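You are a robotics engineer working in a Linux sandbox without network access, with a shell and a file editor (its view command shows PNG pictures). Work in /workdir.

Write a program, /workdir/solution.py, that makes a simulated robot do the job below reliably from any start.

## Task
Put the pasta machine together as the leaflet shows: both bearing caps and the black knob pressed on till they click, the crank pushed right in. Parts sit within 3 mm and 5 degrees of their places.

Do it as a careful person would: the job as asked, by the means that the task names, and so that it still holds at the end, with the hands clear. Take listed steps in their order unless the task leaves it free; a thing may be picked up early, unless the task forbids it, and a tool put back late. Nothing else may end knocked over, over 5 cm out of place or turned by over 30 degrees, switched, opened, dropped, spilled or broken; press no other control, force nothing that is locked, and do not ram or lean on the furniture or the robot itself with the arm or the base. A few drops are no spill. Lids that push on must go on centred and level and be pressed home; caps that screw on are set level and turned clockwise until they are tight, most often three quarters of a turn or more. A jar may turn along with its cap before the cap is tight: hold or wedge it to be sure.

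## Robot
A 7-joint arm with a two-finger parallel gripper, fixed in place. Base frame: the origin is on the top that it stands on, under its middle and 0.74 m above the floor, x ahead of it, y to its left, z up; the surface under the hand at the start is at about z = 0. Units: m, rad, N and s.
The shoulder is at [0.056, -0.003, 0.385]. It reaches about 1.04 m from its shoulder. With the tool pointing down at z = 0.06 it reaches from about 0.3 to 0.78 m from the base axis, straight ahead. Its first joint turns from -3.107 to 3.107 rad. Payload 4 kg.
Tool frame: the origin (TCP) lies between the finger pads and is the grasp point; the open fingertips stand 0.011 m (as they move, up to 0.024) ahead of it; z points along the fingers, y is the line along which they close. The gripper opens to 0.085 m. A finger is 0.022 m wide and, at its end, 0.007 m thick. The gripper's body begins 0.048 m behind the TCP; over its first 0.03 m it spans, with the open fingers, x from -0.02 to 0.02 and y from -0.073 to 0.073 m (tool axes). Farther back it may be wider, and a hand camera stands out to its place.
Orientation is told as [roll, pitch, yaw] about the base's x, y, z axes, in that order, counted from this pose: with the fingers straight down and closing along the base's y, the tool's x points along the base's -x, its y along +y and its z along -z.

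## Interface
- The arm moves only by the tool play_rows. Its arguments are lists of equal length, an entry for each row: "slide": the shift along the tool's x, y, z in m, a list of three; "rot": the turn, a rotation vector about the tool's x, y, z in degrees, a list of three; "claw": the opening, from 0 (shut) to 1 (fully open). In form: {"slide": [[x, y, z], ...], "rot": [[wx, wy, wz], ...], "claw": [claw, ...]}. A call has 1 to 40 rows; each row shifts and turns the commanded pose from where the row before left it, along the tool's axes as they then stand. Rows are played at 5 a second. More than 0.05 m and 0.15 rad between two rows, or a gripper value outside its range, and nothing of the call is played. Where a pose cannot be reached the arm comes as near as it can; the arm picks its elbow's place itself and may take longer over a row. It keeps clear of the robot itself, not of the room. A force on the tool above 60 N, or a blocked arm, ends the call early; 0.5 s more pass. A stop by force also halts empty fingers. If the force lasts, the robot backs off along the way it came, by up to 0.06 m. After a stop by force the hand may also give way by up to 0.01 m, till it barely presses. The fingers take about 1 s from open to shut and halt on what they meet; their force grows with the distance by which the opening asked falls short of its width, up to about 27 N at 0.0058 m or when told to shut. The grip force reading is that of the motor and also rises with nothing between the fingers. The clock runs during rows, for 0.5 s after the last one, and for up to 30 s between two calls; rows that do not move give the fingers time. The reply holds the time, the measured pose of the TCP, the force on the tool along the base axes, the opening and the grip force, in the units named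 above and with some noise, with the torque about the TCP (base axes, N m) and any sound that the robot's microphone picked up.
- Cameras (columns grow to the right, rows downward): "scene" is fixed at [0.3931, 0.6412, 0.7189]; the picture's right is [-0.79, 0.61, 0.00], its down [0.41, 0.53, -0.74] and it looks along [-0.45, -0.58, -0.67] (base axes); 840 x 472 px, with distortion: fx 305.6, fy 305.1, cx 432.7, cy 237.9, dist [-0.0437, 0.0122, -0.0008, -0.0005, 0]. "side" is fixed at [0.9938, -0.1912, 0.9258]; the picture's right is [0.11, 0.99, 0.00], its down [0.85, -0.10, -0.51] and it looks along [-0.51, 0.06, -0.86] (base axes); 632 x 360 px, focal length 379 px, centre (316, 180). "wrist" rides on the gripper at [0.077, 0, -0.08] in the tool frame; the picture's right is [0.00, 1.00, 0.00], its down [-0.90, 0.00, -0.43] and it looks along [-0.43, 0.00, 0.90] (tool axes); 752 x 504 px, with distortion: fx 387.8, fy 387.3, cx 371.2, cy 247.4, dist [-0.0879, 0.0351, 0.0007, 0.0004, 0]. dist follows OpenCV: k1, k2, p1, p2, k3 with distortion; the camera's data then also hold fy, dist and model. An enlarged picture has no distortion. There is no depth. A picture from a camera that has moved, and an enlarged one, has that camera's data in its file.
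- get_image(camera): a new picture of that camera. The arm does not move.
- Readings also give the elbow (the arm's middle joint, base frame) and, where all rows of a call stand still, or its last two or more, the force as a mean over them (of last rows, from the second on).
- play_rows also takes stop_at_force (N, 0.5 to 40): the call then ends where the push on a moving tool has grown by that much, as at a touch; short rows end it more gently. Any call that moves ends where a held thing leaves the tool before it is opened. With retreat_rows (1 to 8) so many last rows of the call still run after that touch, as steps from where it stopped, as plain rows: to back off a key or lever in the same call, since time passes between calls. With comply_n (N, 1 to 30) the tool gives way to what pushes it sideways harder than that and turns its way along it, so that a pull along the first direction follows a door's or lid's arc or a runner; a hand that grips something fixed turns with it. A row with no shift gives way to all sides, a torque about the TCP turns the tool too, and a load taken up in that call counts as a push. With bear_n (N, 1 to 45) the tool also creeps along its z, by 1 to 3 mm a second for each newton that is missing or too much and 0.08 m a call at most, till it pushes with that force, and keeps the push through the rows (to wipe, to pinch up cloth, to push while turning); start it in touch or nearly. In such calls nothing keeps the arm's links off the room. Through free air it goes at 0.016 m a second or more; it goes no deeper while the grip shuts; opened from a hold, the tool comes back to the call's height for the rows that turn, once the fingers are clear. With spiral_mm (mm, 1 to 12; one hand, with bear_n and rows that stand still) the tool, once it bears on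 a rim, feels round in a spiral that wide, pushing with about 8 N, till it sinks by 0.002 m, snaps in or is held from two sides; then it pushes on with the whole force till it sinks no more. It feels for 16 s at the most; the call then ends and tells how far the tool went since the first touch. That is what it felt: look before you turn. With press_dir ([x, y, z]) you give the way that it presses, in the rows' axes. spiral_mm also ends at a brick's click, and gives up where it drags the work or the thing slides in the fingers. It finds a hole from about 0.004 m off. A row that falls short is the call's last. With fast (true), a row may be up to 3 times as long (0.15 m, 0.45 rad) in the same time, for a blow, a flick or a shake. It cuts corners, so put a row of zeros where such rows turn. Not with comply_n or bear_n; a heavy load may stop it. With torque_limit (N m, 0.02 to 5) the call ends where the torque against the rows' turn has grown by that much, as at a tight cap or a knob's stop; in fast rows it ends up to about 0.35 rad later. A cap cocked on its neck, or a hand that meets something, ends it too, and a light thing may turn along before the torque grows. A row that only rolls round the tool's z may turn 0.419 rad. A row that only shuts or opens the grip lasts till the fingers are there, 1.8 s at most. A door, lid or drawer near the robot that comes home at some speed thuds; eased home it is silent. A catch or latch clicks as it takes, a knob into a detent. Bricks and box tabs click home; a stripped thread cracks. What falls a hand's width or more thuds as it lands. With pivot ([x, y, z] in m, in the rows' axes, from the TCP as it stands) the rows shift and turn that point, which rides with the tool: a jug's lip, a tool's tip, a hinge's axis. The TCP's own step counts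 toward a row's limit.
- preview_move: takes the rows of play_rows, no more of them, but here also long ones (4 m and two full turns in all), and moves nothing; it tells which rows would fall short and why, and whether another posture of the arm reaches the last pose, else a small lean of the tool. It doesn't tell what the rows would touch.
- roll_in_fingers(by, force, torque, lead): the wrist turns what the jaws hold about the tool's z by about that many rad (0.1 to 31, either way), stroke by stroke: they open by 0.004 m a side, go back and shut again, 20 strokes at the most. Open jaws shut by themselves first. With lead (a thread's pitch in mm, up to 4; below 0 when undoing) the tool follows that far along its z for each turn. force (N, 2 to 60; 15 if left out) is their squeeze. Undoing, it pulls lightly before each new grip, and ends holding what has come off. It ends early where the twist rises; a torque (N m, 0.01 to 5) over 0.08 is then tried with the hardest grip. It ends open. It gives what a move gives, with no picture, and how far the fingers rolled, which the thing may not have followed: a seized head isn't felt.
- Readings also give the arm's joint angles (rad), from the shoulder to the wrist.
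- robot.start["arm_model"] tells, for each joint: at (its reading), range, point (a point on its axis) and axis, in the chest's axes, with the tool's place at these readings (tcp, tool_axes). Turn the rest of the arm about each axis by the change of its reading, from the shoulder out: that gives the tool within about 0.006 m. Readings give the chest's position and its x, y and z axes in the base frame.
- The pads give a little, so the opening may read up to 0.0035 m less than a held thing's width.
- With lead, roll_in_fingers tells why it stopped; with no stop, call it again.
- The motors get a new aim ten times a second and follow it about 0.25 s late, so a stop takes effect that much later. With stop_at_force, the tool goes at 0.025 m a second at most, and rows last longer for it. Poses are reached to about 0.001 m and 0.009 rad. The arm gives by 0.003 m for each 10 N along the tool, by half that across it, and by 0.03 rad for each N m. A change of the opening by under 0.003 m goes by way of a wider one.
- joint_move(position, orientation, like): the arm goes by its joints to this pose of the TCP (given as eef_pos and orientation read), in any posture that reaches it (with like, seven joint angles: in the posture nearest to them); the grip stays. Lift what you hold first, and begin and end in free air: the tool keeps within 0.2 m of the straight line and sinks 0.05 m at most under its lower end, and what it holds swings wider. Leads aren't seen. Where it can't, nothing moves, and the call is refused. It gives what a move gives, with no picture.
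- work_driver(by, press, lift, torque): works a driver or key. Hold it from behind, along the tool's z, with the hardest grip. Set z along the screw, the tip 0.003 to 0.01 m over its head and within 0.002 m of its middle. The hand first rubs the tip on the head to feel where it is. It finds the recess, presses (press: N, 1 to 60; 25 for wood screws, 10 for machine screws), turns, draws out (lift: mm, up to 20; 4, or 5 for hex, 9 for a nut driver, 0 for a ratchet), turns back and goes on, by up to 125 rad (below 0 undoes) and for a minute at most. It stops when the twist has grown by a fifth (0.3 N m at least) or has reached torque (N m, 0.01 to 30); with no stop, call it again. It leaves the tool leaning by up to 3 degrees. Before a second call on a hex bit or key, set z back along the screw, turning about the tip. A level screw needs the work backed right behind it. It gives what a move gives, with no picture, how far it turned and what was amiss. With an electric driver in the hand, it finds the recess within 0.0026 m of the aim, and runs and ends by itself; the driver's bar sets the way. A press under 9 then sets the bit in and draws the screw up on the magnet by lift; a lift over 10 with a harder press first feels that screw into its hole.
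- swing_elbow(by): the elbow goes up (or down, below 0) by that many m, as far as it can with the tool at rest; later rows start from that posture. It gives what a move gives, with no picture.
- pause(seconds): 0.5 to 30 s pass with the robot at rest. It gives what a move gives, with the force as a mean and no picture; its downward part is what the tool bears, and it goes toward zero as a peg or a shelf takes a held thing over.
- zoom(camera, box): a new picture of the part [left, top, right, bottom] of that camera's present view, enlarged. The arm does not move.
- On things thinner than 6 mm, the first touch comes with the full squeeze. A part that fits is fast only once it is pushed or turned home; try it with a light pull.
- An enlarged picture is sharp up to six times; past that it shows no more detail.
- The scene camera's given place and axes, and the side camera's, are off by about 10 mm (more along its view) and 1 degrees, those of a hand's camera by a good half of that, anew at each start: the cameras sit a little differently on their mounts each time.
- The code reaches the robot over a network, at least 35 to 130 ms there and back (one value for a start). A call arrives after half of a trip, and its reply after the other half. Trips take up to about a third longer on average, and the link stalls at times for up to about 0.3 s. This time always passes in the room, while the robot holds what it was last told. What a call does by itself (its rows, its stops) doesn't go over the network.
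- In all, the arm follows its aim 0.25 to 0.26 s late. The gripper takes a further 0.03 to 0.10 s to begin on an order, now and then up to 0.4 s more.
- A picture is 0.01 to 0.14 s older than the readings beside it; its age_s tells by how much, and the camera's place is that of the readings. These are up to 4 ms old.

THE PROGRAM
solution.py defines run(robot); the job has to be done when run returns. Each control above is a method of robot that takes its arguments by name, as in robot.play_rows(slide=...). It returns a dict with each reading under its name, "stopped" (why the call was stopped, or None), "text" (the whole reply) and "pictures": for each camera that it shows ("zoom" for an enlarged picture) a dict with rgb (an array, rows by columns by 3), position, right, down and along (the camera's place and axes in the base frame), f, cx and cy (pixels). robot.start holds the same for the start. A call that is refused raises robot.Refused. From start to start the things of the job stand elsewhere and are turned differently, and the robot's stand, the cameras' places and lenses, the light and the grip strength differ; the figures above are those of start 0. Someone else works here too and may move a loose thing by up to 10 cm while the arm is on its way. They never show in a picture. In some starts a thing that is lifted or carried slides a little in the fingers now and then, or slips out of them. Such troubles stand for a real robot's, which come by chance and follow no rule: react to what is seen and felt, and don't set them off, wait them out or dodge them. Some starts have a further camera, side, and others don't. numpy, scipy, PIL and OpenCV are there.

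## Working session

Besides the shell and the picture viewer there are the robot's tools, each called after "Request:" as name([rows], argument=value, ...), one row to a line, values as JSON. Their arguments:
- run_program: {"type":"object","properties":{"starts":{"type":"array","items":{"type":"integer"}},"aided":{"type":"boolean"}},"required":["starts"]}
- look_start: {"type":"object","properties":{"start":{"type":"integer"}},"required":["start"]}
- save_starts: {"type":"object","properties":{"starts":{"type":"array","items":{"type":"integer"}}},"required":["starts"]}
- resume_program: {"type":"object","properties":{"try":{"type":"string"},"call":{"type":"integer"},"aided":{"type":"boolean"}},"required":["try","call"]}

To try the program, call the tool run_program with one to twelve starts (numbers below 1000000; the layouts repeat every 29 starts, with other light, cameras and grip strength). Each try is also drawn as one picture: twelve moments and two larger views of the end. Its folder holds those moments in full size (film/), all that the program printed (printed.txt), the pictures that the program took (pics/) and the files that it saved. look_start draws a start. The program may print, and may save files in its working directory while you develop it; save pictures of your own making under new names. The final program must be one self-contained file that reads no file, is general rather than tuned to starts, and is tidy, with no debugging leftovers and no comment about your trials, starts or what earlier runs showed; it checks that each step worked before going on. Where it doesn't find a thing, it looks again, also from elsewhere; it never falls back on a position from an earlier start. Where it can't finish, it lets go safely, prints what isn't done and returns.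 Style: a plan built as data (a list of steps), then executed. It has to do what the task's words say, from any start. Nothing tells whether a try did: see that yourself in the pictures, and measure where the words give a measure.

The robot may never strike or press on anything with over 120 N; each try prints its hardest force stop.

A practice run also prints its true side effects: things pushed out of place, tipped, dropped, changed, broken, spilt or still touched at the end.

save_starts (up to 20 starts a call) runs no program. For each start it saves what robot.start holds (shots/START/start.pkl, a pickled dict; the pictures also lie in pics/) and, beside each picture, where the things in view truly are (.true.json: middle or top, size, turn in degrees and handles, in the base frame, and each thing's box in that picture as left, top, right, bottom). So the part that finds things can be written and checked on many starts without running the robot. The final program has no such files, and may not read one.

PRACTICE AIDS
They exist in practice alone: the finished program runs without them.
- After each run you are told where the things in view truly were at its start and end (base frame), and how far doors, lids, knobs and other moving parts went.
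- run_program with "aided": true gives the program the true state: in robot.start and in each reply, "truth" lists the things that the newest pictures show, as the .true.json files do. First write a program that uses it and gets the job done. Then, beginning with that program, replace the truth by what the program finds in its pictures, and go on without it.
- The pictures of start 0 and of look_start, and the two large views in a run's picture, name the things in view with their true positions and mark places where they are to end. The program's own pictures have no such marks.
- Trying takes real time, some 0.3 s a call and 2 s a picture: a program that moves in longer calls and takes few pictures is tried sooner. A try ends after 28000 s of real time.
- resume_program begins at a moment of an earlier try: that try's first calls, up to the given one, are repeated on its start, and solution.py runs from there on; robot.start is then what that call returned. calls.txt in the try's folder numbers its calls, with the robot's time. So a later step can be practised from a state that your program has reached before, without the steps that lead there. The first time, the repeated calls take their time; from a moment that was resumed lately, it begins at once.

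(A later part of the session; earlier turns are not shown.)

Request:
run_program(starts=[1,2,6], aided=true)

```text
start 1: the program ran to its end; ended at 400 s after 158 calls; force stops 0; side effects: none; picture: runs/012_start1/film.png
truly, at the start (base frame, m): crumb tray middle [0.405, 0.116, 0.01], turned 133.0 degrees; scraper middle [0.76, -0.251, 0.012], turned 130.0 degrees; steel roller middle [0.677, -0.342, 0.02], turned 45.0 degrees; scraper middle [0.727, -0.303, 0.012], turned 129.0 degrees; steel roller middle [0.635, -0.385, 0.02], turned 45.0 degrees; hopper middle [0.559, -0.495, 0.023], turned 150.0 degrees; hopper lid middle [0.296, 0.062, 0.017], turned 133.0 degrees; noodle attachment middle [0.19, 0.026, 0.026], turned 129.0 degrees; crank middle [0.158, -0.159, 0.009], turned 129.0 degrees; bearing cap middle [0.579, -0.045, 0.021], turned -148.0 degrees; bearing cap middle [0.502, -0.039, 0.021], turned -140.0 degrees; gap knob middle [0.612, -0.154, 0.01], turned -25.0 degrees; leaflet middle [0.286, -0.475, 0.133], turned 137.0 degrees; pasta machine frame middle [0.455, -0.173, 0.058], turned 135.0 degrees
truly, at the end (base frame, m): crumb tray middle [0.405, 0.116, 0.01], turned 133.0 degrees; scraper middle [0.76, -0.251, 0.012], turned 130.0 degrees; steel roller middle [0.677, -0.342, 0.02], turned 45.0 degrees; scraper middle [0.727, -0.303, 0.012], turned 129.0 degrees; steel roller middle [0.635, -0.385, 0.02], turned 45.0 degrees; hopper middle [0.559, -0.495, 0.023], turned 150.0 degrees; hopper lid middle [0.296, 0.062, 0.017], turned 133.0 degrees; noodle attachment middle [0.19, 0.026, 0.026], turned 129.0 degrees; crank middle [0.158, -0.159, 0.009], turned 129.0 degrees; bearing cap middle [0.579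, -0.045, 0.021], turned -148.0 degrees; bearing cap middle [0.502, -0.039, 0.021], turned -140.0 degrees; gap knob middle [0.612, -0.154, 0.01], turned -25.0 degrees; pasta machine frame middle [0.455, -0.173, 0.058], turned 135.0 degrees; roller rest middle [0.657, -0.363, 0.007], turned 135.0 degrees
64

start 2: the program ran to its end; ended at 399 s after 154 calls; force stops 0; side effects: none; picture: runs/012_start2/film.png
truly, at the start (base frame, m): crumb tray middle [0.358, 0.158, 0.01], turned 138.0 degrees; scraper middle [0.754, -0.272, 0.012], turned 131.0 degrees; steel roller middle [0.689, -0.342, 0.02], turned 42.0 degrees; scraper middle [0.716, -0.288, 0.012], turned 135.0 degrees; steel roller middle [0.644, -0.382, 0.02], turned 42.0 degrees; hopper middle [0.537, -0.459, 0.023], turned 148.0 degrees; hopper lid middle [0.292, 0.069, 0.017], turned 135.0 degrees; noodle attachment middle [0.23, 0.018, 0.026], turned 139.0 degrees; crank middle [0.182, -0.157, 0.009], turned 139.0 degrees; bearing cap middle [0.617, -0.086, 0.021], turned -163.0 degrees; bearing cap middle [0.515, -0.006, 0.021], turned -113.0 degrees; gap knob middle [0.637, -0.185, 0.01], turned -69.0 degrees; pasta machine frame middle [0.455, -0.172, 0.058], turned 135.0 degrees; roller rest middle [0.667, -0.362, 0.007], turned 132.0 degrees
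truly, at the end (base frame, m): crumb tray middle [0.358, 0.158, 0.01], turned 138.0 degrees; scraper middle [0.754, -0.272, 0.012], turned 131.0 degrees; steel roller middle [0.689, -0.342, 0.02], turned 42.0 degrees; scraper middle [0.716, -0.288, 0.012], turned 135.0 degrees; steel roller middle [0.644, -0.382, 0.02], turned 42.0 degrees; hopper middle [0.537, -0.459, 0.023], turned 148.0 degrees; hopper lid middle [0.292, 0.069, 0.017], turned 135.0 degrees; noodle attachment middle [0.23, 0.018, 0.026], turned 139.0 degrees; crank middle [0.182, -0.157, 0.009], turned 139.0 degrees; bearing cap middle [0.617, -0.086, 0.021], turned -163.0 degrees; bearing cap middle [0.515, -0.006, 0.021], turned -113.0 degrees; gap knob middle [0.637, -0.185, 0.01], turned -69.0 degrees; pasta machine frame middle [0.455, -0.172, 0.058], turned 135.0 degrees; roller rest middle [0.667, -0.362, 0.007], turned 132.0 degrees
62

start 6: the program ran to its end; ended at 416 s after 160 calls; force stops 0; side effects: none; picture: runs/012_start6/film.png
truly, at the start (base frame, m): crumb tray middle [0.211, 0.336, 0.01], turned -170.0 degrees; scraper middle [0.693, 0.378, 0.012], turned 179.0 degrees; steel roller middle [0.687, 0.227, 0.02], turned 98.0 degrees; scraper middle [0.687, 0.311, 0.012], turned 169.0 degrees; steel roller middle [0.696, 0.168, 0.02], turned 98.0 degrees; hopper middle [0.622, 0.039, 0.023], turned 177.0 degrees; hopper lid middle [0.122, 0.251, 0.017], turned -180.0 degrees; noodle attachment middle [0.192, 0.157, 0.026], turned 167.0 degrees; crank middle [0.286, -0.025, 0.009], turned -148.0 degrees; bearing cap middle [0.47, 0.345, 0.021], turned -118.0 degrees; bearing cap middle [0.352, 0.318, 0.021], turned -76.0 degrees; gap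 knob middle [0.54, 0.356, 0.01], turned -4.0 degrees; pasta machine frame middle [0.444, 0.2, 0.058], turned -180.0 degrees; roller rest middle [0.692, 0.198, 0.007], turned -172.0 degrees; leaflet middle [0.642, -0.132, 0.133], turned 173.0 degrees
truly, at the end (base frame, m): crumb tray middle [0.211, 0.336, 0.01], turned -170.0 degrees; scraper middle [0.693, 0.378, 0.012], turned 179.0 degrees; steel roller middle [0.687, 0.227, 0.02], turned 98.0 degrees; scraper middle [0.687, 0.311, 0.012], turned 169.0 degrees; steel roller middle [0.696, 0.168, 0.02], turned 98.0 degrees; hopper middle [0.622, 0.039, 0.023], turned 177.0 degrees; hopper lid middle [0.178, 0.25, 0.017], turned -180.0 degrees; noodle attachment middle [0.192, 0.157, 0.026], turned 167.0 degrees; crank middle [0.286, -0.025, 0.009], turned -148.0 degrees; bearing cap middle [0.47, 0.345, 0.021], turned -118.0 degrees; bearing cap middle [0.352, 0.318, 0.021], turned -76.0 degrees; gap knob middle [0.54, 0.356, 0.01], turned -4.0 degrees; pasta machine frame middle [0.444, 0.2, 0.058], turned -180.0 degrees; roller rest middle [0.692, 0.198, 0.007], turned -172.0 degrees
63
```

```bash
cd /workdir; grep -h frame runs/01[234]*/log.txt
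```

```text
  12 21s frame <[ 434.84 -180.23   -0.08] [  0.06  -0.05 134.81]> [[-2.49  0.29 -1.4 ] [0.6  0.79 0.01]] 0.84
  11 20s frame <[ 435.14 -180.08   -0.01] [ -0.    -0.01 134.87]> [[-3.12  0.32  3.32] [ 0.25  0.06 -0.04]] 0.90
  14 30s frame <[434.85 180.2    0.65] [  0.    -0.06 179.67]> [[  4.79  -0.06 -12.36] [ 0.38 -0.5  -0.  ]] 0.87
```

```bash
cd /workdir; ls; wc -l src/*.py dev/*.py; cat src/10_head.py src/20_shapes.py
```

```text
__pycache__
build.sh
dev
pics
runs
shots
solution.py
src
start0
tmp
   74 src/10_head.py
  202 src/20_shapes.py
  174 src/30_vision.py
  117 src/40_arm.py
   56 src/60_plan.py
  207 src/70_job.py
   57 dev/base.py
   61 dev/dbg.py
   17 dev/e1.py
   36 dev/e2.py
   32 dev/e3.py
   73 dev/fitshape.py
   82 dev/geo.py
   75 dev/shapes.py
   23 dev/t1.py
   25 dev/t2.py
 1311 total
"""Puts the pasta machine together in the order of its leaflet.

Things are found by matching models of their edges to the hand camera's pictures.
Poses are 4 x 4 matrices in metres; the models' dimensions are written in millimetres.
"""
import itertools
from dataclasses import dataclass

import cv2
import numpy as np
from numpy.linalg import inv, norm
from scipy.ndimage import convolve1d
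from scipy.spatial import ConvexHull
from scipy.spatial.transform import Rotation

MM = 1e-3
X, Y, Z = 0, 1, 2
UP = np.array([0.0, 0.0, 1.0])


class Trouble(Exception):
    """Something did not go as planned."""


# ---------------------------------------------------------------- poses

def pose(place=(0, 0, 0), axes=np.eye(3)):
    T = np.eye(4)
    T[:3, :3], T[:3, 3] = axes, place
    return T


def shift(x=0.0, y=0.0, z=0.0):
    return pose(np.array([x, y, z]) * MM)


def turn(axis, degrees):
    return pose(axes=Rotation.from_rotvec(np.eye(3)[axis] * np.radians(degrees)).as_matrix())


def from_vector(v):
    """The pose with this shift and rotation vector, or a stack of such poses."""
    T = np.zeros((*v.shape[:-1], 4, 4))
    T[..., :3, :3], T[..., :3, 3], T[..., 3, 3] = Rotation.from_rotvec(v[..., 3:]).as_matrix(), v[..., :3], 1
    return T


def to_vector(T):
    return np.r_[T[:3, 3], Rotation.from_matrix(T[:3, :3]).as_rotvec()]


def carry(T, points):
    return points @ T[:3, :3].T + T[:3, 3]


def apart(A, B):
    """Distance in mm and angle in degrees between two poses."""
    v = to_vector(inv(A) @ B)
    return norm(v[:3]) / MM, np.degrees(norm(v[3:]))


def between(A, B, share):
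    v = to_vector(inv(A) @ B)
    return A @ from_vector(v * share)


def spread(x, y, z, roll, pitch, yaw):
    """Standard deviations of a pose, given in mm and degrees."""
    return np.r_[np.array([x, y, z]) * MM, np.radians([roll, pitch, yaw])]


def wrap(angle):
    return (angle + np.pi) % (2 * np.pi) - np.pi


# ---------------------------------------------------------------- shapes

def box(x0, x1, y0, y1, z0, z1, rounding=0.0):
    corners = np.array(list(itertools.product((x0, x1), (y0, y1), (z0, z1))), float)
    if not rounding:
        return corners
    fan = np.array([c for c in itertools.product(range(5), repeat=3) if sum(c) == 4], float)
    fan /= norm(fan, axis=1)[:, None]
    side = np.sign(corners - corners.mean(0))
    return (corners[:, None] + rounding * side[:, None] * (fan - 1)).reshape(-1, 3)


def ring(axis, a, b, at, radius):
    t = np.linspace(0, 2 * np.pi, 24, endpoint=False)
    return np.insert(np.c_[a + radius * np.cos(t), b + radius * np.sin(t)], axis, at, axis=1)


def rod(axis, a, b, *profile):
    return np.vstack([ring(axis, a, b, at, radius) for at, radius in profile])


def both_ends(*solids):
    return [solid * [side, 1, 1] for solid in solids for side in (-1, 1)]


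def both_sides(*solids):
    return [solid * [1, side, 1] for solid in solids for side in (-1, 1)]


class Shape:
    """Convex solids, and outlines drawn on their faces, with all their edges."""

    def __init__(self, solids, outlines=()):
        self.planes, edges = [], []
        for index, points in enumerate(solids):
            hull = ConvexHull(points * MM)
            faces = hull.equations
            self.planes.append(faces[np.unique(faces.round(5), axis=0, return_index=True)[1]])
            for f, neighbours in enumerate(hull.neighbors):
                for corner, g in enumerate(neighbours):
                    if g > f and faces[f, :3] @ faces[g, :3] < 0.9999:
                        ends = hull.points[np.delete(hull.simplices[f], corner)]
                        edges.append((*ends, faces[f], faces[g], index))
        for points, normal in outlines:
            face = np.r_[normal, -points[0] @ normal * MM]
            edges += [(a * MM, b * MM, face, face, -1) for a, b in zip(points, np.roll(points, 1, 0))]
        self.start, self.end, self.left, self.right, self.owner = map(np.array, zip(*edges))
        self.sharp = (np.sum(self.left[:, :3] * self.right[:, :3], 1) < 0.8) | (self.owner < 0)
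        self.boxes = np.array([[points.min(0), points.max(0)] for points in solids]) * MM
        self.corners = box(*np.c_[self.boxes[:, 0].min(0), self.boxes[:, 1].max(0)].ravel())

    def hides(self, eye, points, owner=None):
        """Which of the points the shape hides from the eye, all in the shape's own axes."""
        rays = points - eye
        end = 1 - 0.4 * MM / norm(rays, axis=1)
        hidden = np.zeros(len(points), bool)
        for index, (planes, limits) in enumerate(zip(self.planes, self.boxes)):
            with np.errstate(divide='ignore', invalid='ignore'):
                slab = (limits[:, None] - eye) / rays
                near = np.flatnonzero(slab.min(0).max(1) < np.minimum(slab.max(0).min(1), end))
                if owner is not None:
                    near = near[owner[near] != index]
                slope = rays[near] @ planes[:, :3].T
                cut = -(planes @ np.r_[eye, 1] + 1e-5) / slope
            enter = np.where(slope < 0, cut, 0).max(1)
            leave = np.where(slope >= 0, cut, np.inf).min(1)
            hidden[near] |= enter < np.minimum(leave, end[near])
        return hidden

    def visible_edges(self, eye, step):
        """Points along the edges that the eye sees, their directions, and which are contours."""
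        left, right = self.left @ np.r_[eye, 1] > 0, self.right @ np.r_[eye, 1] > 0
        seen = np.flatnonzero((left ^ right) | (left & right & self.sharp))
        lengths = norm(self.end[seen] - self.start[seen], axis=1)
        total = np.cumsum(lengths)
        at = np.arange(step / 2, total[-1], step)
        i = np.searchsorted(total, at)
        edge = seen[i]
        along = (self.end[edge] - self.start[edge]) / lengths[i, None]
        points = self.end[edge] - along * (total[i] - at)[:, None]
        free = ~self.hides(eye, points, self.owner[edge])
        return points[free], along[free], (left ^ right)[edge][free]

    def distance(self, points):
        """Least distance from the points to the boxes round the solids."""
        outside = np.maximum(self.boxes[:, None, 0] - points, points - self.boxes[:, None, 1])
        return (norm(np.maximum(outside, 0), axis=2) + np.minimum(outside.max(2), 0)).min()


def frame_shape():
    """The origin is on the table between the cheeks; +x is the crank's side and -y the front."""
    solids = [box(-105, 105, -100, 60, 0, 9.4, 2.7), box(-142.7, -99, -21.6, 21.6, 49.3, 93.9, 3.5),
              rod(Z, -125, 0, (93.9, 4), (104.4, 4), (106, 3)),
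              rod(X, -13.5, 94.5, (101, 13), (124.3, 13), (125, 12.3))]
    solids += both_sides(box(-60, 60, 29.4, 33, 8.4, 11.3, 1.2))
    solids += both_ends(box(76.2, 92.1, -35.8, 35.8, 9.4, 65.4), box(76.2, 92.1, -8.1, 8.1, 65.4, 114),
                        *both_sides(box(76.2, 92.1, 18.9, 35.8, 65.4, 114)),
                        box(91.8, 101, -37.9, 37.9, 7.4, 114.2, 3.2),
                        box(79.4, 98.8, -83.9, -35.8, 52.2, 64.2),
                        rod(Z, 89, -72, (64.2, 4), (80.2, 4), (82.1, 2.9)))
    label = np.array([[-45, -93.1, 9.4], [45, -93.1, 9.4], [45, -77.2, 9.4], [-45, -77.2, 9.4]])
    return Shape(solids, [(label, UP), (ring(X, -13.5, 94.5, 125, 5.3), np.eye(3)[X])])


def tray_shape():
    return Shape([box(-71.4, 71.4, -25.7, 25.7, 0, 2.9), *both_sides(box(-71, 71, 25.7, 27.9, 0, 20.2, 1.1)),
                  *both_ends(box(71.4, 73.7, -25.4, 25.4, 0, 20.2, 1.1))])


def scraper_shape():
    blade = np.vstack([box(-74.2, 74.2, -8, 8, 0, 9.5), box(-74.2, 74.2, -2.3, 2.3, 0, 15)])
    block = np.vstack([box(76.7, 90.8, -4.9, 4.9, 1.4, 23.7), box(76.7, 90.8, -3.4, 3.4, 0, 1.4)])
    return Shape([blade, box(-76.7, 76.7, -4.7, 4.7, 1.4, 12.6), *both_ends(block)])


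def roller_shape():
    return Shape([rod(X, 0, 0, (-74.9, 12.5), (74.9, 12.5)),
                  *both_ends(rod(X, 0, 0, (74.9, 5), (89.2, 5), (91.1, 3.8)))])


def cap_shape():
    leg = np.vstack([box(-7.1, 7.1, 8.7, 18.2, 2.4, 13.6), box(-7.1, 7.1, 9.8, 17.1, 0, 2.4)])
    return Shape([box(-7.8, 7.8, -27, 27, 13.6, 29.6, 1.4), *both_sides(leg),
                  rod(Z, 0, 0, (29.6, 4), (39.6, 4), (41.8, 2.5))])


def hopper_shape():
    slope = ((18, 0), (27, 45.8))
    side = np.array([[x, y - wall, z] for x in (-69.1, 69.1) for y, z in slope for wall in (0, 2.9)])
    end = np.array([[x, y * s, z] for x in (69.1, 72) for y, z in slope for s in (-1, 1)])
    holes = [(hole, UP) for hole in both_ends(ring(Z, 84.3, 0, 23.7, 4.6))]
    return Shape([*both_sides(side), *both_ends(end, box(72, 95, -12, 12, 18.1, 23.7))], holes)


def lid_shape():
    return Shape([box(-72.9, 72.9, -27.8, 27.8, 6, 9.4), box(-67.5, 67.5, -22.3, 22.3, 0, 6),
                  rod(Z, 0, 0, (9.4, 7.6), (17, 7.6)),
                  rod(Z, 0, 0, (17, 7.6), (18.8, 10.9), (30.8, 10.9), (32.4, 9.4))])


def noodle_shape():
    holes = [(hole, UP) for hole in both_ends(ring(Z, 89, 0, 32.5, 4.6))]
    return Shape([box(-66, 66, -21.1, 21.1, 0, 36), *both_sides(box(-67, 67, 21.1, 23.8, 0, 44.5)),
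                  *both_ends(box(66, 75, -23.7, 23.7, 0, 50.2, 2.2), box(75, 100, -11, 11, 25.1, 32.5))], holes)


def crank_shape():
    """The tip is at the origin, the shaft lies along +x and the arm along +y."""
    def bend(x, y, angle):
        return np.vstack([carry(pose((x, y, 0)) @ turn(Z, a), ring(Y, 5.2, 0, 0, 5)) for a in (angle, angle + 30)])
    return Shape([rod(X, 0, 0, (0, 3.8), (1, 5), (50.5, 5)), rod(Y, 55.7, 0, (5.2, 5), (63, 5)),
                  rod(X, 68.2, 0, (60.9, 5), (69, 5)),
                  rod(X, 68.2, 0, (68.3, 8), (101.2, 10.9), (124.2, 9.1), (125.3, 8)),
                  *[bend(50.5, 5.2, a) for a in (-90, -60, -30)], *[bend(60.9, 63, a) for a in (90, 120, 150)]])


def knob_shape():
    return Shape([rod(Z, 0, 0, (0, 15.9), (19.3, 15.9), (19.8, 15.4))])


def leaflet_shape():
    """A card that leans back on a prop; the origin is the middle of its foot."""
    return Shape([np.array([[x, y, z] for x in (-210, 210) for y, z in ((0, 0), (130, 265), (193, 0))])])


def stand_shape():
    """The robot's own foot, plate and pole."""
    return Shape([box(-96, 118, -134, 218, 66, 98), rod(Z, 0, 40, (0, 110), (66, 110)),
                  rod(Z, 60, 0, (98, 50), (440, 50)), rod(Z, -56, 178, (98, 32), (1200, 32))])


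def finger_reach(gap):
    """How far the fingertips stand ahead of the TCP at this opening; both in mm."""
    return min(24.0, np.sqrt(57 ** 2 - (gap / 2 - 5) ** 2) - 32)


def hand_solids(gap):
    """The fingers with their linkage, the hand's body, its camera and the wrist, in tool axes."""
    def slab(half_width, *outline):
        return np.array([[x, y, z] for x in (-half_width, half_width) for y, z in outline])
    y, tip = gap / 2, finger_reach(gap)
    finger = slab(11, (y, tip), (y + 7, tip), (y + 13, tip - 30), (y + 13, tip - 38), (y, tip - 38))
    knuckle = slab(14, (y, tip - 38), (y + 15, tip - 34), (y + 32, tip - 48), (y + 32, tip - 57))
    outer = slab(17, (y + 19, tip - 51), (y + 32, tip - 51), (69, tip - 97), (55, tip - 106))
    inner = slab(19.5, (y + 2, tip - 42), (y + 13, tip - 42), (19, -78), (7, -78))
    return [*both_sides(finger, knuckle, outer, inner), box(-30, 30, -40, 40, -110, -63),
            box(-60, -30, -21, 21, -122, -76), box(66, 100, -18, 18, -110, -74),
            box(40, 92, -46, 46, -172, -140), rod(Z, 0, 0, (-350, 47), (-110, 45))]


def skin(solids, step=8.0):
    """Points along the edges of convex solids, for checking clearances."""
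    points = []
    for solid in solids:
        corners = solid if len(solid) < 16 else solid[::3]
        for a, b in itertools.combinations(corners, 2):
            points.append(np.linspace(a, b, int(norm(b - a) / step) + 2))
    points = np.vstack(points)
    keep = np.unique(np.round(points / (step / 2)), axis=0, return_index=True)[1]
    return np.vstack([*solids, points[keep]]) * MM
```

```bash
cd /workdir; cat src/30_vision.py src/40_arm.py
```

```text
# ---------------------------------------------------------------- matching shapes to pictures

CAMERA_AT = np.array([77, 0, -80]) * MM


class Picture:
    """A picture with its camera. For the hand's camera, `mount` corrects the stated pose."""

    def __init__(self, data, tool=None, gap=85, mount=np.eye(4)):
        u, _, v = np.linalg.svd(np.array([data['right'], data['down'], data['along']]).T)
        self.stated = pose(data['position'] if tool is None else carry(tool, CAMERA_AT), u @ v)
        self.pose = self.stated @ mount
        self.focal = np.array([data['f'], data.get('fy', data['f'])])
        self.centre = np.array([data['cx'], data['cy']]) - 0.5
        self.distortion = data.get('dist', np.zeros(5))
        self.rgb = np.asarray(data['rgb'])
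        self.size = np.array(self.rgb.shape[1::-1])
        self.tones = cv2.GaussianBlur(np.sqrt(self.rgb.astype(np.float32) * 255), (0, 0), 0.8)
        self.free = np.zeros(self.rgb.shape[:2], np.uint8)
        self.free[3:-3, 3:-3] = 1
        self.maps = {}
        for solid in hand_solids(gap)[:8] if tool is not None else ():
            self.blank(carry(tool, solid * MM))

    @property
    def eye(self):
        return self.pose[:3, 3]

    def project(self, points):
        q = (points - self.eye) @ self.pose[:3, :3]
        x, y = np.moveaxis(q[..., :2] / np.maximum(q[..., 2:], MM), -1, 0)
        k1, k2, p1, p2, k3 = self.distortion
        r = np.minimum(x * x + y * y, 2.5)
        gain = 1 + r * (k1 + r * (k2 + r * k3))
        bent = np.stack([x * gain + 2 * p1 * x * y + p2 * (r + 2 * x * x),
                         y * gain + 2 * p2 * x * y + p1 * (r + 2 * y * y)], -1)
        return np.clip(bent * self.focal + self.centre, -5000, 5000)

    def blank(self, corners):
        """Leaves out the part of the picture that a convex solid covers."""
        outline = cv2.convexHull(self.project(corners).astype(np.int32))
        cv2.fillConvexPoly(self.free, outline, 0)
        cv2.polylines(self.free, [outline], True, 0, 13)

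    def lookup(self, image, pixels, *layer):
        u = np.clip(np.rint(pixels).astype(int), 0, self.size - 1)
        return image[(*layer, u[..., 1], u[..., 0])]

    def edge_maps(self, slack):
        """For eight directions, how clear an edge runs within `slack` pixels of each pixel."""
        if not self.maps:
            tones = cv2.GaussianBlur(self.tones, (0, 0), 0.7)
            dx, dy = cv2.Sobel(tones, -1, 1, 0) / 4, cv2.Sobel(tones, -1, 0, 1) / 4
            xx, xy, yy = (dx * dx).sum(2), (dx * dy).sum(2), (dy * dy).sum(2)
            strength = np.sqrt(xx + yy)
            strength = np.maximum(strength - 0.7 * cv2.blur(strength, (9, 9)) - 1, 0)
            clear, heading = strength / (strength + 5) * self.free, 0.5 * np.arctan2(2 * xy, xx - yy)
            self.maps[0] = np.array([clear * np.exp(-6 * np.sin(heading - k * np.pi / 8) ** 2) for k in range(8)])
        if slack not in self.maps:
            disc = cv2.getStructuringElement(cv2.MORPH_ELLIPSE, (2 * slack + 1,) * 2)
            self.maps[slack] = np.array([cv2.blur(cv2.dilate(layer, disc), (slack | 1,) * 2) for layer in self.maps[0]])
        return self.maps[slack]

    def edges_across(self, pixels, normals, reach):
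        """Clearness and exact offset of the edges met at each half pixel along the normals."""
        steps = np.arange(-reach - 1, reach + 1.01, 0.5)
        profile = 0
        for side in (-2, -1, 0, 1, 2):
            line = pixels + side * normals[:, ::-1] * [-1, 1]
            at = (line[:, None] + steps[:, None] * normals[:, None]).astype(np.float32)
            profile = profile + cv2.remap(self.tones, at, None, cv2.INTER_LINEAR, borderMode=cv2.BORDER_REPLICATE) / 5
        slope = norm(profile[:, 2:] - profile[:, :-2], axis=2)
        before, here, after = slope[:, :-2], slope[:, 1:-1], slope[:, 2:]
        strength = np.where((here >= before) & (here > after), here, 0) ** 2
        beside = 0.25 * (before - after) / np.minimum(before - 2 * here + after, -1e-6)
        return strength / (strength + 6 ** 2), steps[2:-2] + np.clip(beside, -0.25, 0.25)


def outline_in(picture, shape, T, others, step):
    """The shape's edge points that are in plain view, in base axes."""
    points, along, contour = shape.visible_edges(carry(inv(T), picture.eye), step)
    points, along = carry(T, points), along @ T[:3, :3].T
    seen = picture.lookup(picture.free, picture.project(points)) > 0
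    for other, where in others:
        back = inv(where)
        seen[seen] = ~other.hides(carry(back, picture.eye), carry(back, points[seen]))
    if seen.sum() < 10:
        raise Trouble('it is out of sight')
    return points[seen], along[seen], contour[seen]


class Match:
    """The edges that a picture shows within `reach` pixels of where a shape's edges should be."""

    def __init__(self, picture, shape, T, others, reach):
        scale = picture.focal[0] / norm(picture.eye - carry(T, shape.corners.mean(0)))
        self.points, along, contour = outline_in(picture, shape, T, others, 5 / scale)
        self.worth = np.where(contour, 1, 0.4)
        pixels = picture.project(self.points)
        gradient = np.stack([picture.project(self.points + 1e-5 * axis) - pixels for axis in np.eye(3)], 2) / 1e-5
        tangent = np.einsum('nij,nj->ni', gradient, along)
        normal = tangent[:, ::-1] * [-1, 1] / (norm(tangent, axis=1)[:, None] + 1e-9)
        self.pull = np.einsum('ni,nij->nj', normal, gradient)
        self.clear, self.offsets = picture.edges_across(pixels, normal, reach)
        hit = ((self.clear > 0.2) & (np.abs(self.offsets) < max(1.2, 0.5 * MM * scale))).any(1)
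        self.support = np.average(hit, weights=self.worth)

    def rows(self, axes):
        """How far each edge point moves in the picture as the shape shifts along and turns about these axes."""
        return np.c_[self.pull @ axes[:3, :3], np.cross(self.points - axes[:3, 3], self.pull) @ axes[:3, :3]]


def align(matches, rows, doubt, state, trials, blurs):
    """The step that best lays the edge points on edges, reached from each of the trial steps."""
    clear, offsets, worth = (np.concatenate([getattr(m, key) for m in matches]) for key in ('clear', 'offsets', 'worth'))
    point, middle = np.arange(len(rows)), clear.shape[1] // 2
    for blur in blurs:
        kernel = np.exp(-0.5 * (np.arange(-6 * int(blur + 1), 6 * int(blur + 1) + 1) / (2 * blur)) ** 2)
        mass, moment = (convolve1d(a, kernel, axis=1, mode='constant') for a in (clear, clear * offsets))
        for _ in range(5):
            at = np.clip(np.rint(2 * trials @ rows.T).astype(int) + middle, 0, 2 * middle)
            found = mass[point, at] + 1e-9
            weight = worth * found / (found + 0.3) / (1 + blur) ** 2
            normal = (rows.T * weight[:, None]) @ rows + np.diag(doubt ** -2.0)
            pull = (weight * moment[point, at] / found) @ rows - state / doubt ** 2
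            trials = np.linalg.solve(normal, pull[..., None])[..., 0]
    fitness = np.log(found + 0.3) @ worth - 2 * np.sum(((state + trials) / doubt) ** 2, 1)
    return trials[np.argmax(fitness)]


def refine(picture, shape, T, others, axes, doubt, wide=True):
    """Moves the pose, within `doubt` about the given axes, till the edges match. Gives pose and support."""
    random, change = np.random.default_rng(0), np.eye(4)
    rounds = [(40, 80, 1.0, (4, 2.5, 1.5)), (14, 30, 0.3, (2.5, 1.5, 1))] if wide else []
    for reach, count, share, blurs in rounds + [(6, 1, 0, (1.5, 1)), (4, 1, 0, (1, 0.7))]:
        match = Match(picture, shape, axes @ change @ inv(axes) @ T, others, reach)
        trials = random.normal(size=(count, 6)) * doubt * share
        trials[0] = 0
        change = from_vector(align([match], match.rows(axes), doubt, to_vector(change), trials, blurs)) @ change
    return axes @ change @ inv(axes) @ T, match.support


def score_poses(picture, slack, outline, changes):
    """How well the outline lies on edges, give or take `slack` pixels, after each change of pose."""
    points, along, contour = outline
    ends = np.vstack([points, points + along * MM]) @ changes[:, :3, :3].transpose(0, 2, 1) + changes[:, None, :3, 3]
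    pixels, ahead = np.split(picture.project(ends), 2, axis=1)
    du, dv = np.moveaxis(ahead - pixels, -1, 0)
    direction = np.rint(np.arctan2(du, -dv) * 8 / np.pi).astype(int) % 8
    weight = np.where(contour, 1, 0.4) * np.maximum(picture.lookup(picture.free, pixels), 0.5)
    return (picture.lookup(picture.edge_maps(slack), pixels, direction) * weight).sum(1) / weight.sum(1)


def calibrate(pictures, shape, T):
    """Finds the pose of a shape on the table and the hand camera's true mount from several views."""
    poses = [refine(picture, shape, T, (), T, spread(7, 7, 7, 0.7, 0.7, 1.2))[0] for picture in pictures]
    mount = np.eye(4)
    doubt = np.r_[spread(20, 20, 0.5, 0.03, 0.03, 5), spread(5, 5, 8, 0.6, 0.6, 0.6)]
    for _ in range(4):
        matches = [Match(picture, shape, own, (), 5) for picture, own in zip(pictures, poses)]
        rows = np.vstack([np.c_[match.rows(T), -match.rows(picture.pose)] for picture, match in zip(pictures, matches)])
        state = np.r_[to_vector(T) * [0, 0, 1, 0, 0, 0], to_vector(mount)]
        if poses[0] is T:
            step = align(matches, rows, doubt, state, np.zeros((1, 12)), (1.5, 1, 0.7))
        else:
            offsets = np.concatenate([match.rows(T) @ to_vector(inv(T) @ own) for match, own in zip(matches, poses)])
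            step = np.linalg.solve(rows.T @ rows + np.diag(doubt ** -2.0), rows.T @ offsets)
        T, mount = T @ from_vector(step[:6]), mount @ from_vector(step[6:])
        poses = [T] * len(pictures)
        for picture in pictures:
            picture.pose = picture.stated @ mount
    return T, mount, min(match.support for match in matches)


# ---------------------------------------------------------------- the arm

SHOULDER = np.array([0.06, 0.0, 0.385])
UPPER_ARM, FOREARM, WRIST_TO_TCP = 0.4208, 0.3143, 0.3095
WRIST_RANGE = (0.256, 0.722)
JOINT_RANGE = np.array([[-2.6, 2.6], [-0.45, 2.0], [0.1, 2.5], [-1.9, 1.9], [0.2, 1.95], [-2.9, 2.9]])
TOOL_DOWN = turn(X, 180)


def wrist_of(T):
    return T[:3, 3] - WRIST_TO_TCP * T[:3, 2]


def joints_for(T):
    """The six joint angles that reach a tool pose with the elbow straight up."""
    x, y, z = wrist_of(T) - SHOULDER
    span = np.clip(norm([x, y, z]), 0.2, UPPER_ARM + FOREARM - 1e-4)
    elbow = np.arccos((span ** 2 - UPPER_ARM ** 2 - FOREARM ** 2) / (2 * UPPER_ARM * FOREARM))
    lean = np.arctan2(np.hypot(x, y), z) - np.arctan2(FOREARM * np.sin(elbow), UPPER_ARM + FOREARM * np.cos(elbow))
    heading = np.arctan2(y, x)
    W = Rotation.from_euler('ZY', [heading, lean + elbow]).as_matrix().T @ T[:3, :3]
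    return np.array([heading, lean, elbow, np.arctan2(W[1, 2], W[0, 2]), np.arccos(np.clip(W[2, 2], -1, 1)),
                     np.arctan2(-W[2, 1], W[2, 0])])


def tool_at(joints):
    heading, lean, elbow, twist, bend, roll = np.degrees(joints)
    return (pose(SHOULDER) @ turn(Z, heading) @ turn(Y, lean) @ pose(UP * UPPER_ARM) @ turn(Y, elbow)
            @ pose(UP * FOREARM) @ turn(Z, twist) @ turn(Y, bend) @ turn(Z, roll + 180) @ pose(UP * WRIST_TO_TCP))


def reachable(T):
    joints = joints_for(T)
    return (WRIST_RANGE[0] <= norm(wrist_of(T) - SHOULDER) <= WRIST_RANGE[1]
            and np.all((JOINT_RANGE[:, 0] <= joints) & (joints <= JOINT_RANGE[:, 1])))


def raised(T, height):
    """The pose lifted to at least this height, and drawn in or pushed out to stay within reach."""
    T = pose(UP * max(0.0, height - T[2, 3])) @ T
    x, y, z = wrist_of(T) - SHOULDER
    near, far = np.sqrt(np.maximum(np.square(WRIST_RANGE) - z * z, 0.04))
    return pose(np.array([x, y, 0]) * (np.clip(np.hypot(x, y), near + 1e-4, far - 1e-4) / np.hypot(x, y) - 1)) @ T


def straight(A, B, step=20.0, angle=6.0):
    """Poses from A to B along a line, at most `step` mm and `angle` degrees apart."""
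    distance, turned = apart(A, B)
    count = int(np.ceil(max(distance / step, turned / angle, 1e-6)))
    return [between(A, B, (i + 1) / count) for i in range(count)]


def swung(A, B):
    """Poses from A to B as the joints turn evenly, easing in and out."""
    a, b = joints_for(A), joints_for(B)
    coarse = [tool_at(a + (b - a) * share) for share in np.linspace(0, 1, 9)]
    length = np.sum([apart(p, q) for p, q in zip(coarse, coarse[1:])], 0)
    count = int(max(length[0] / 26, length[1] / 5, np.abs(b - a).max() / 0.1)) + 2
    shares = np.linspace(0, 1, count + 1)[1:-1]
    return [tool_at(a + (b - a) * (s - 0.08 * np.sin(2 * np.pi * s))) for s in shares] + [B]


class Arm:
    """Plays poses as rows and keeps track of the pose that was last commanded."""

    def __init__(self, robot):
        self.robot = robot
        self.read(robot.start)
        self.aim = self.tool
        self.claw = min(1.0, self.gap / 85)

    def read(self, reply):
        self.reply = reply
        self.tool = pose(reply['eef_pos'], Rotation.from_euler('xyz', reply['orientation']).as_matrix()) @ turn(Y, 180)
        self.gap = reply['finger_gap'] / MM
        self.force = np.array(reply['contact_force'])

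    def play(self, path, **options):
        """Follows the poses. Tells whether the arm was stopped on the way."""
        poses = []
        for T in path:
            poses += straight(poses[-1] if poses else self.aim, T, 45, 8)
        for first in range(0, len(poses), 40):
            part = poses[first:first + 40]
            steps = np.array([to_vector(inv(a) @ b) for a, b in zip([self.aim, *part], part)])
            self.read(self.robot.play_rows(slide=steps[:, :3].tolist(), rot=np.degrees(steps[:, 3:]).tolist(),
                                           claw=[self.claw] * len(part), **options))
            self.aim = part[-1]
            if self.reply['stopped']:
                self.aim = self.tool
                return True
        return False

    def go(self, path):
        if self.play(path):
            raise Trouble('the arm was stopped: ' + str(self.reply['stopped']))

    def settle(self, T, tolerance=0.5, tries=4):
        """Goes to a pose close by and nudges the tool till it is there."""
        self.go(straight(self.aim, T, 8, 3))
        for _ in range(tries):
            distance, angle = apart(self.tool, T)
            if distance < tolerance and angle < 0.6 * tolerance:
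                break
            self.aim = between(self.aim, self.tool, 0.7)
            self.go([T])

    def fingers(self, gap):
        self.claw = float(np.clip(gap / 85, 0, 1))
        self.play([self.aim])

    def raise_elbow(self):
        if abs(self.reply['joint angles'][2]) > 0.4:
            self.read(self.robot.swing_elbow(by=0.3))
            self.aim = self.tool
```

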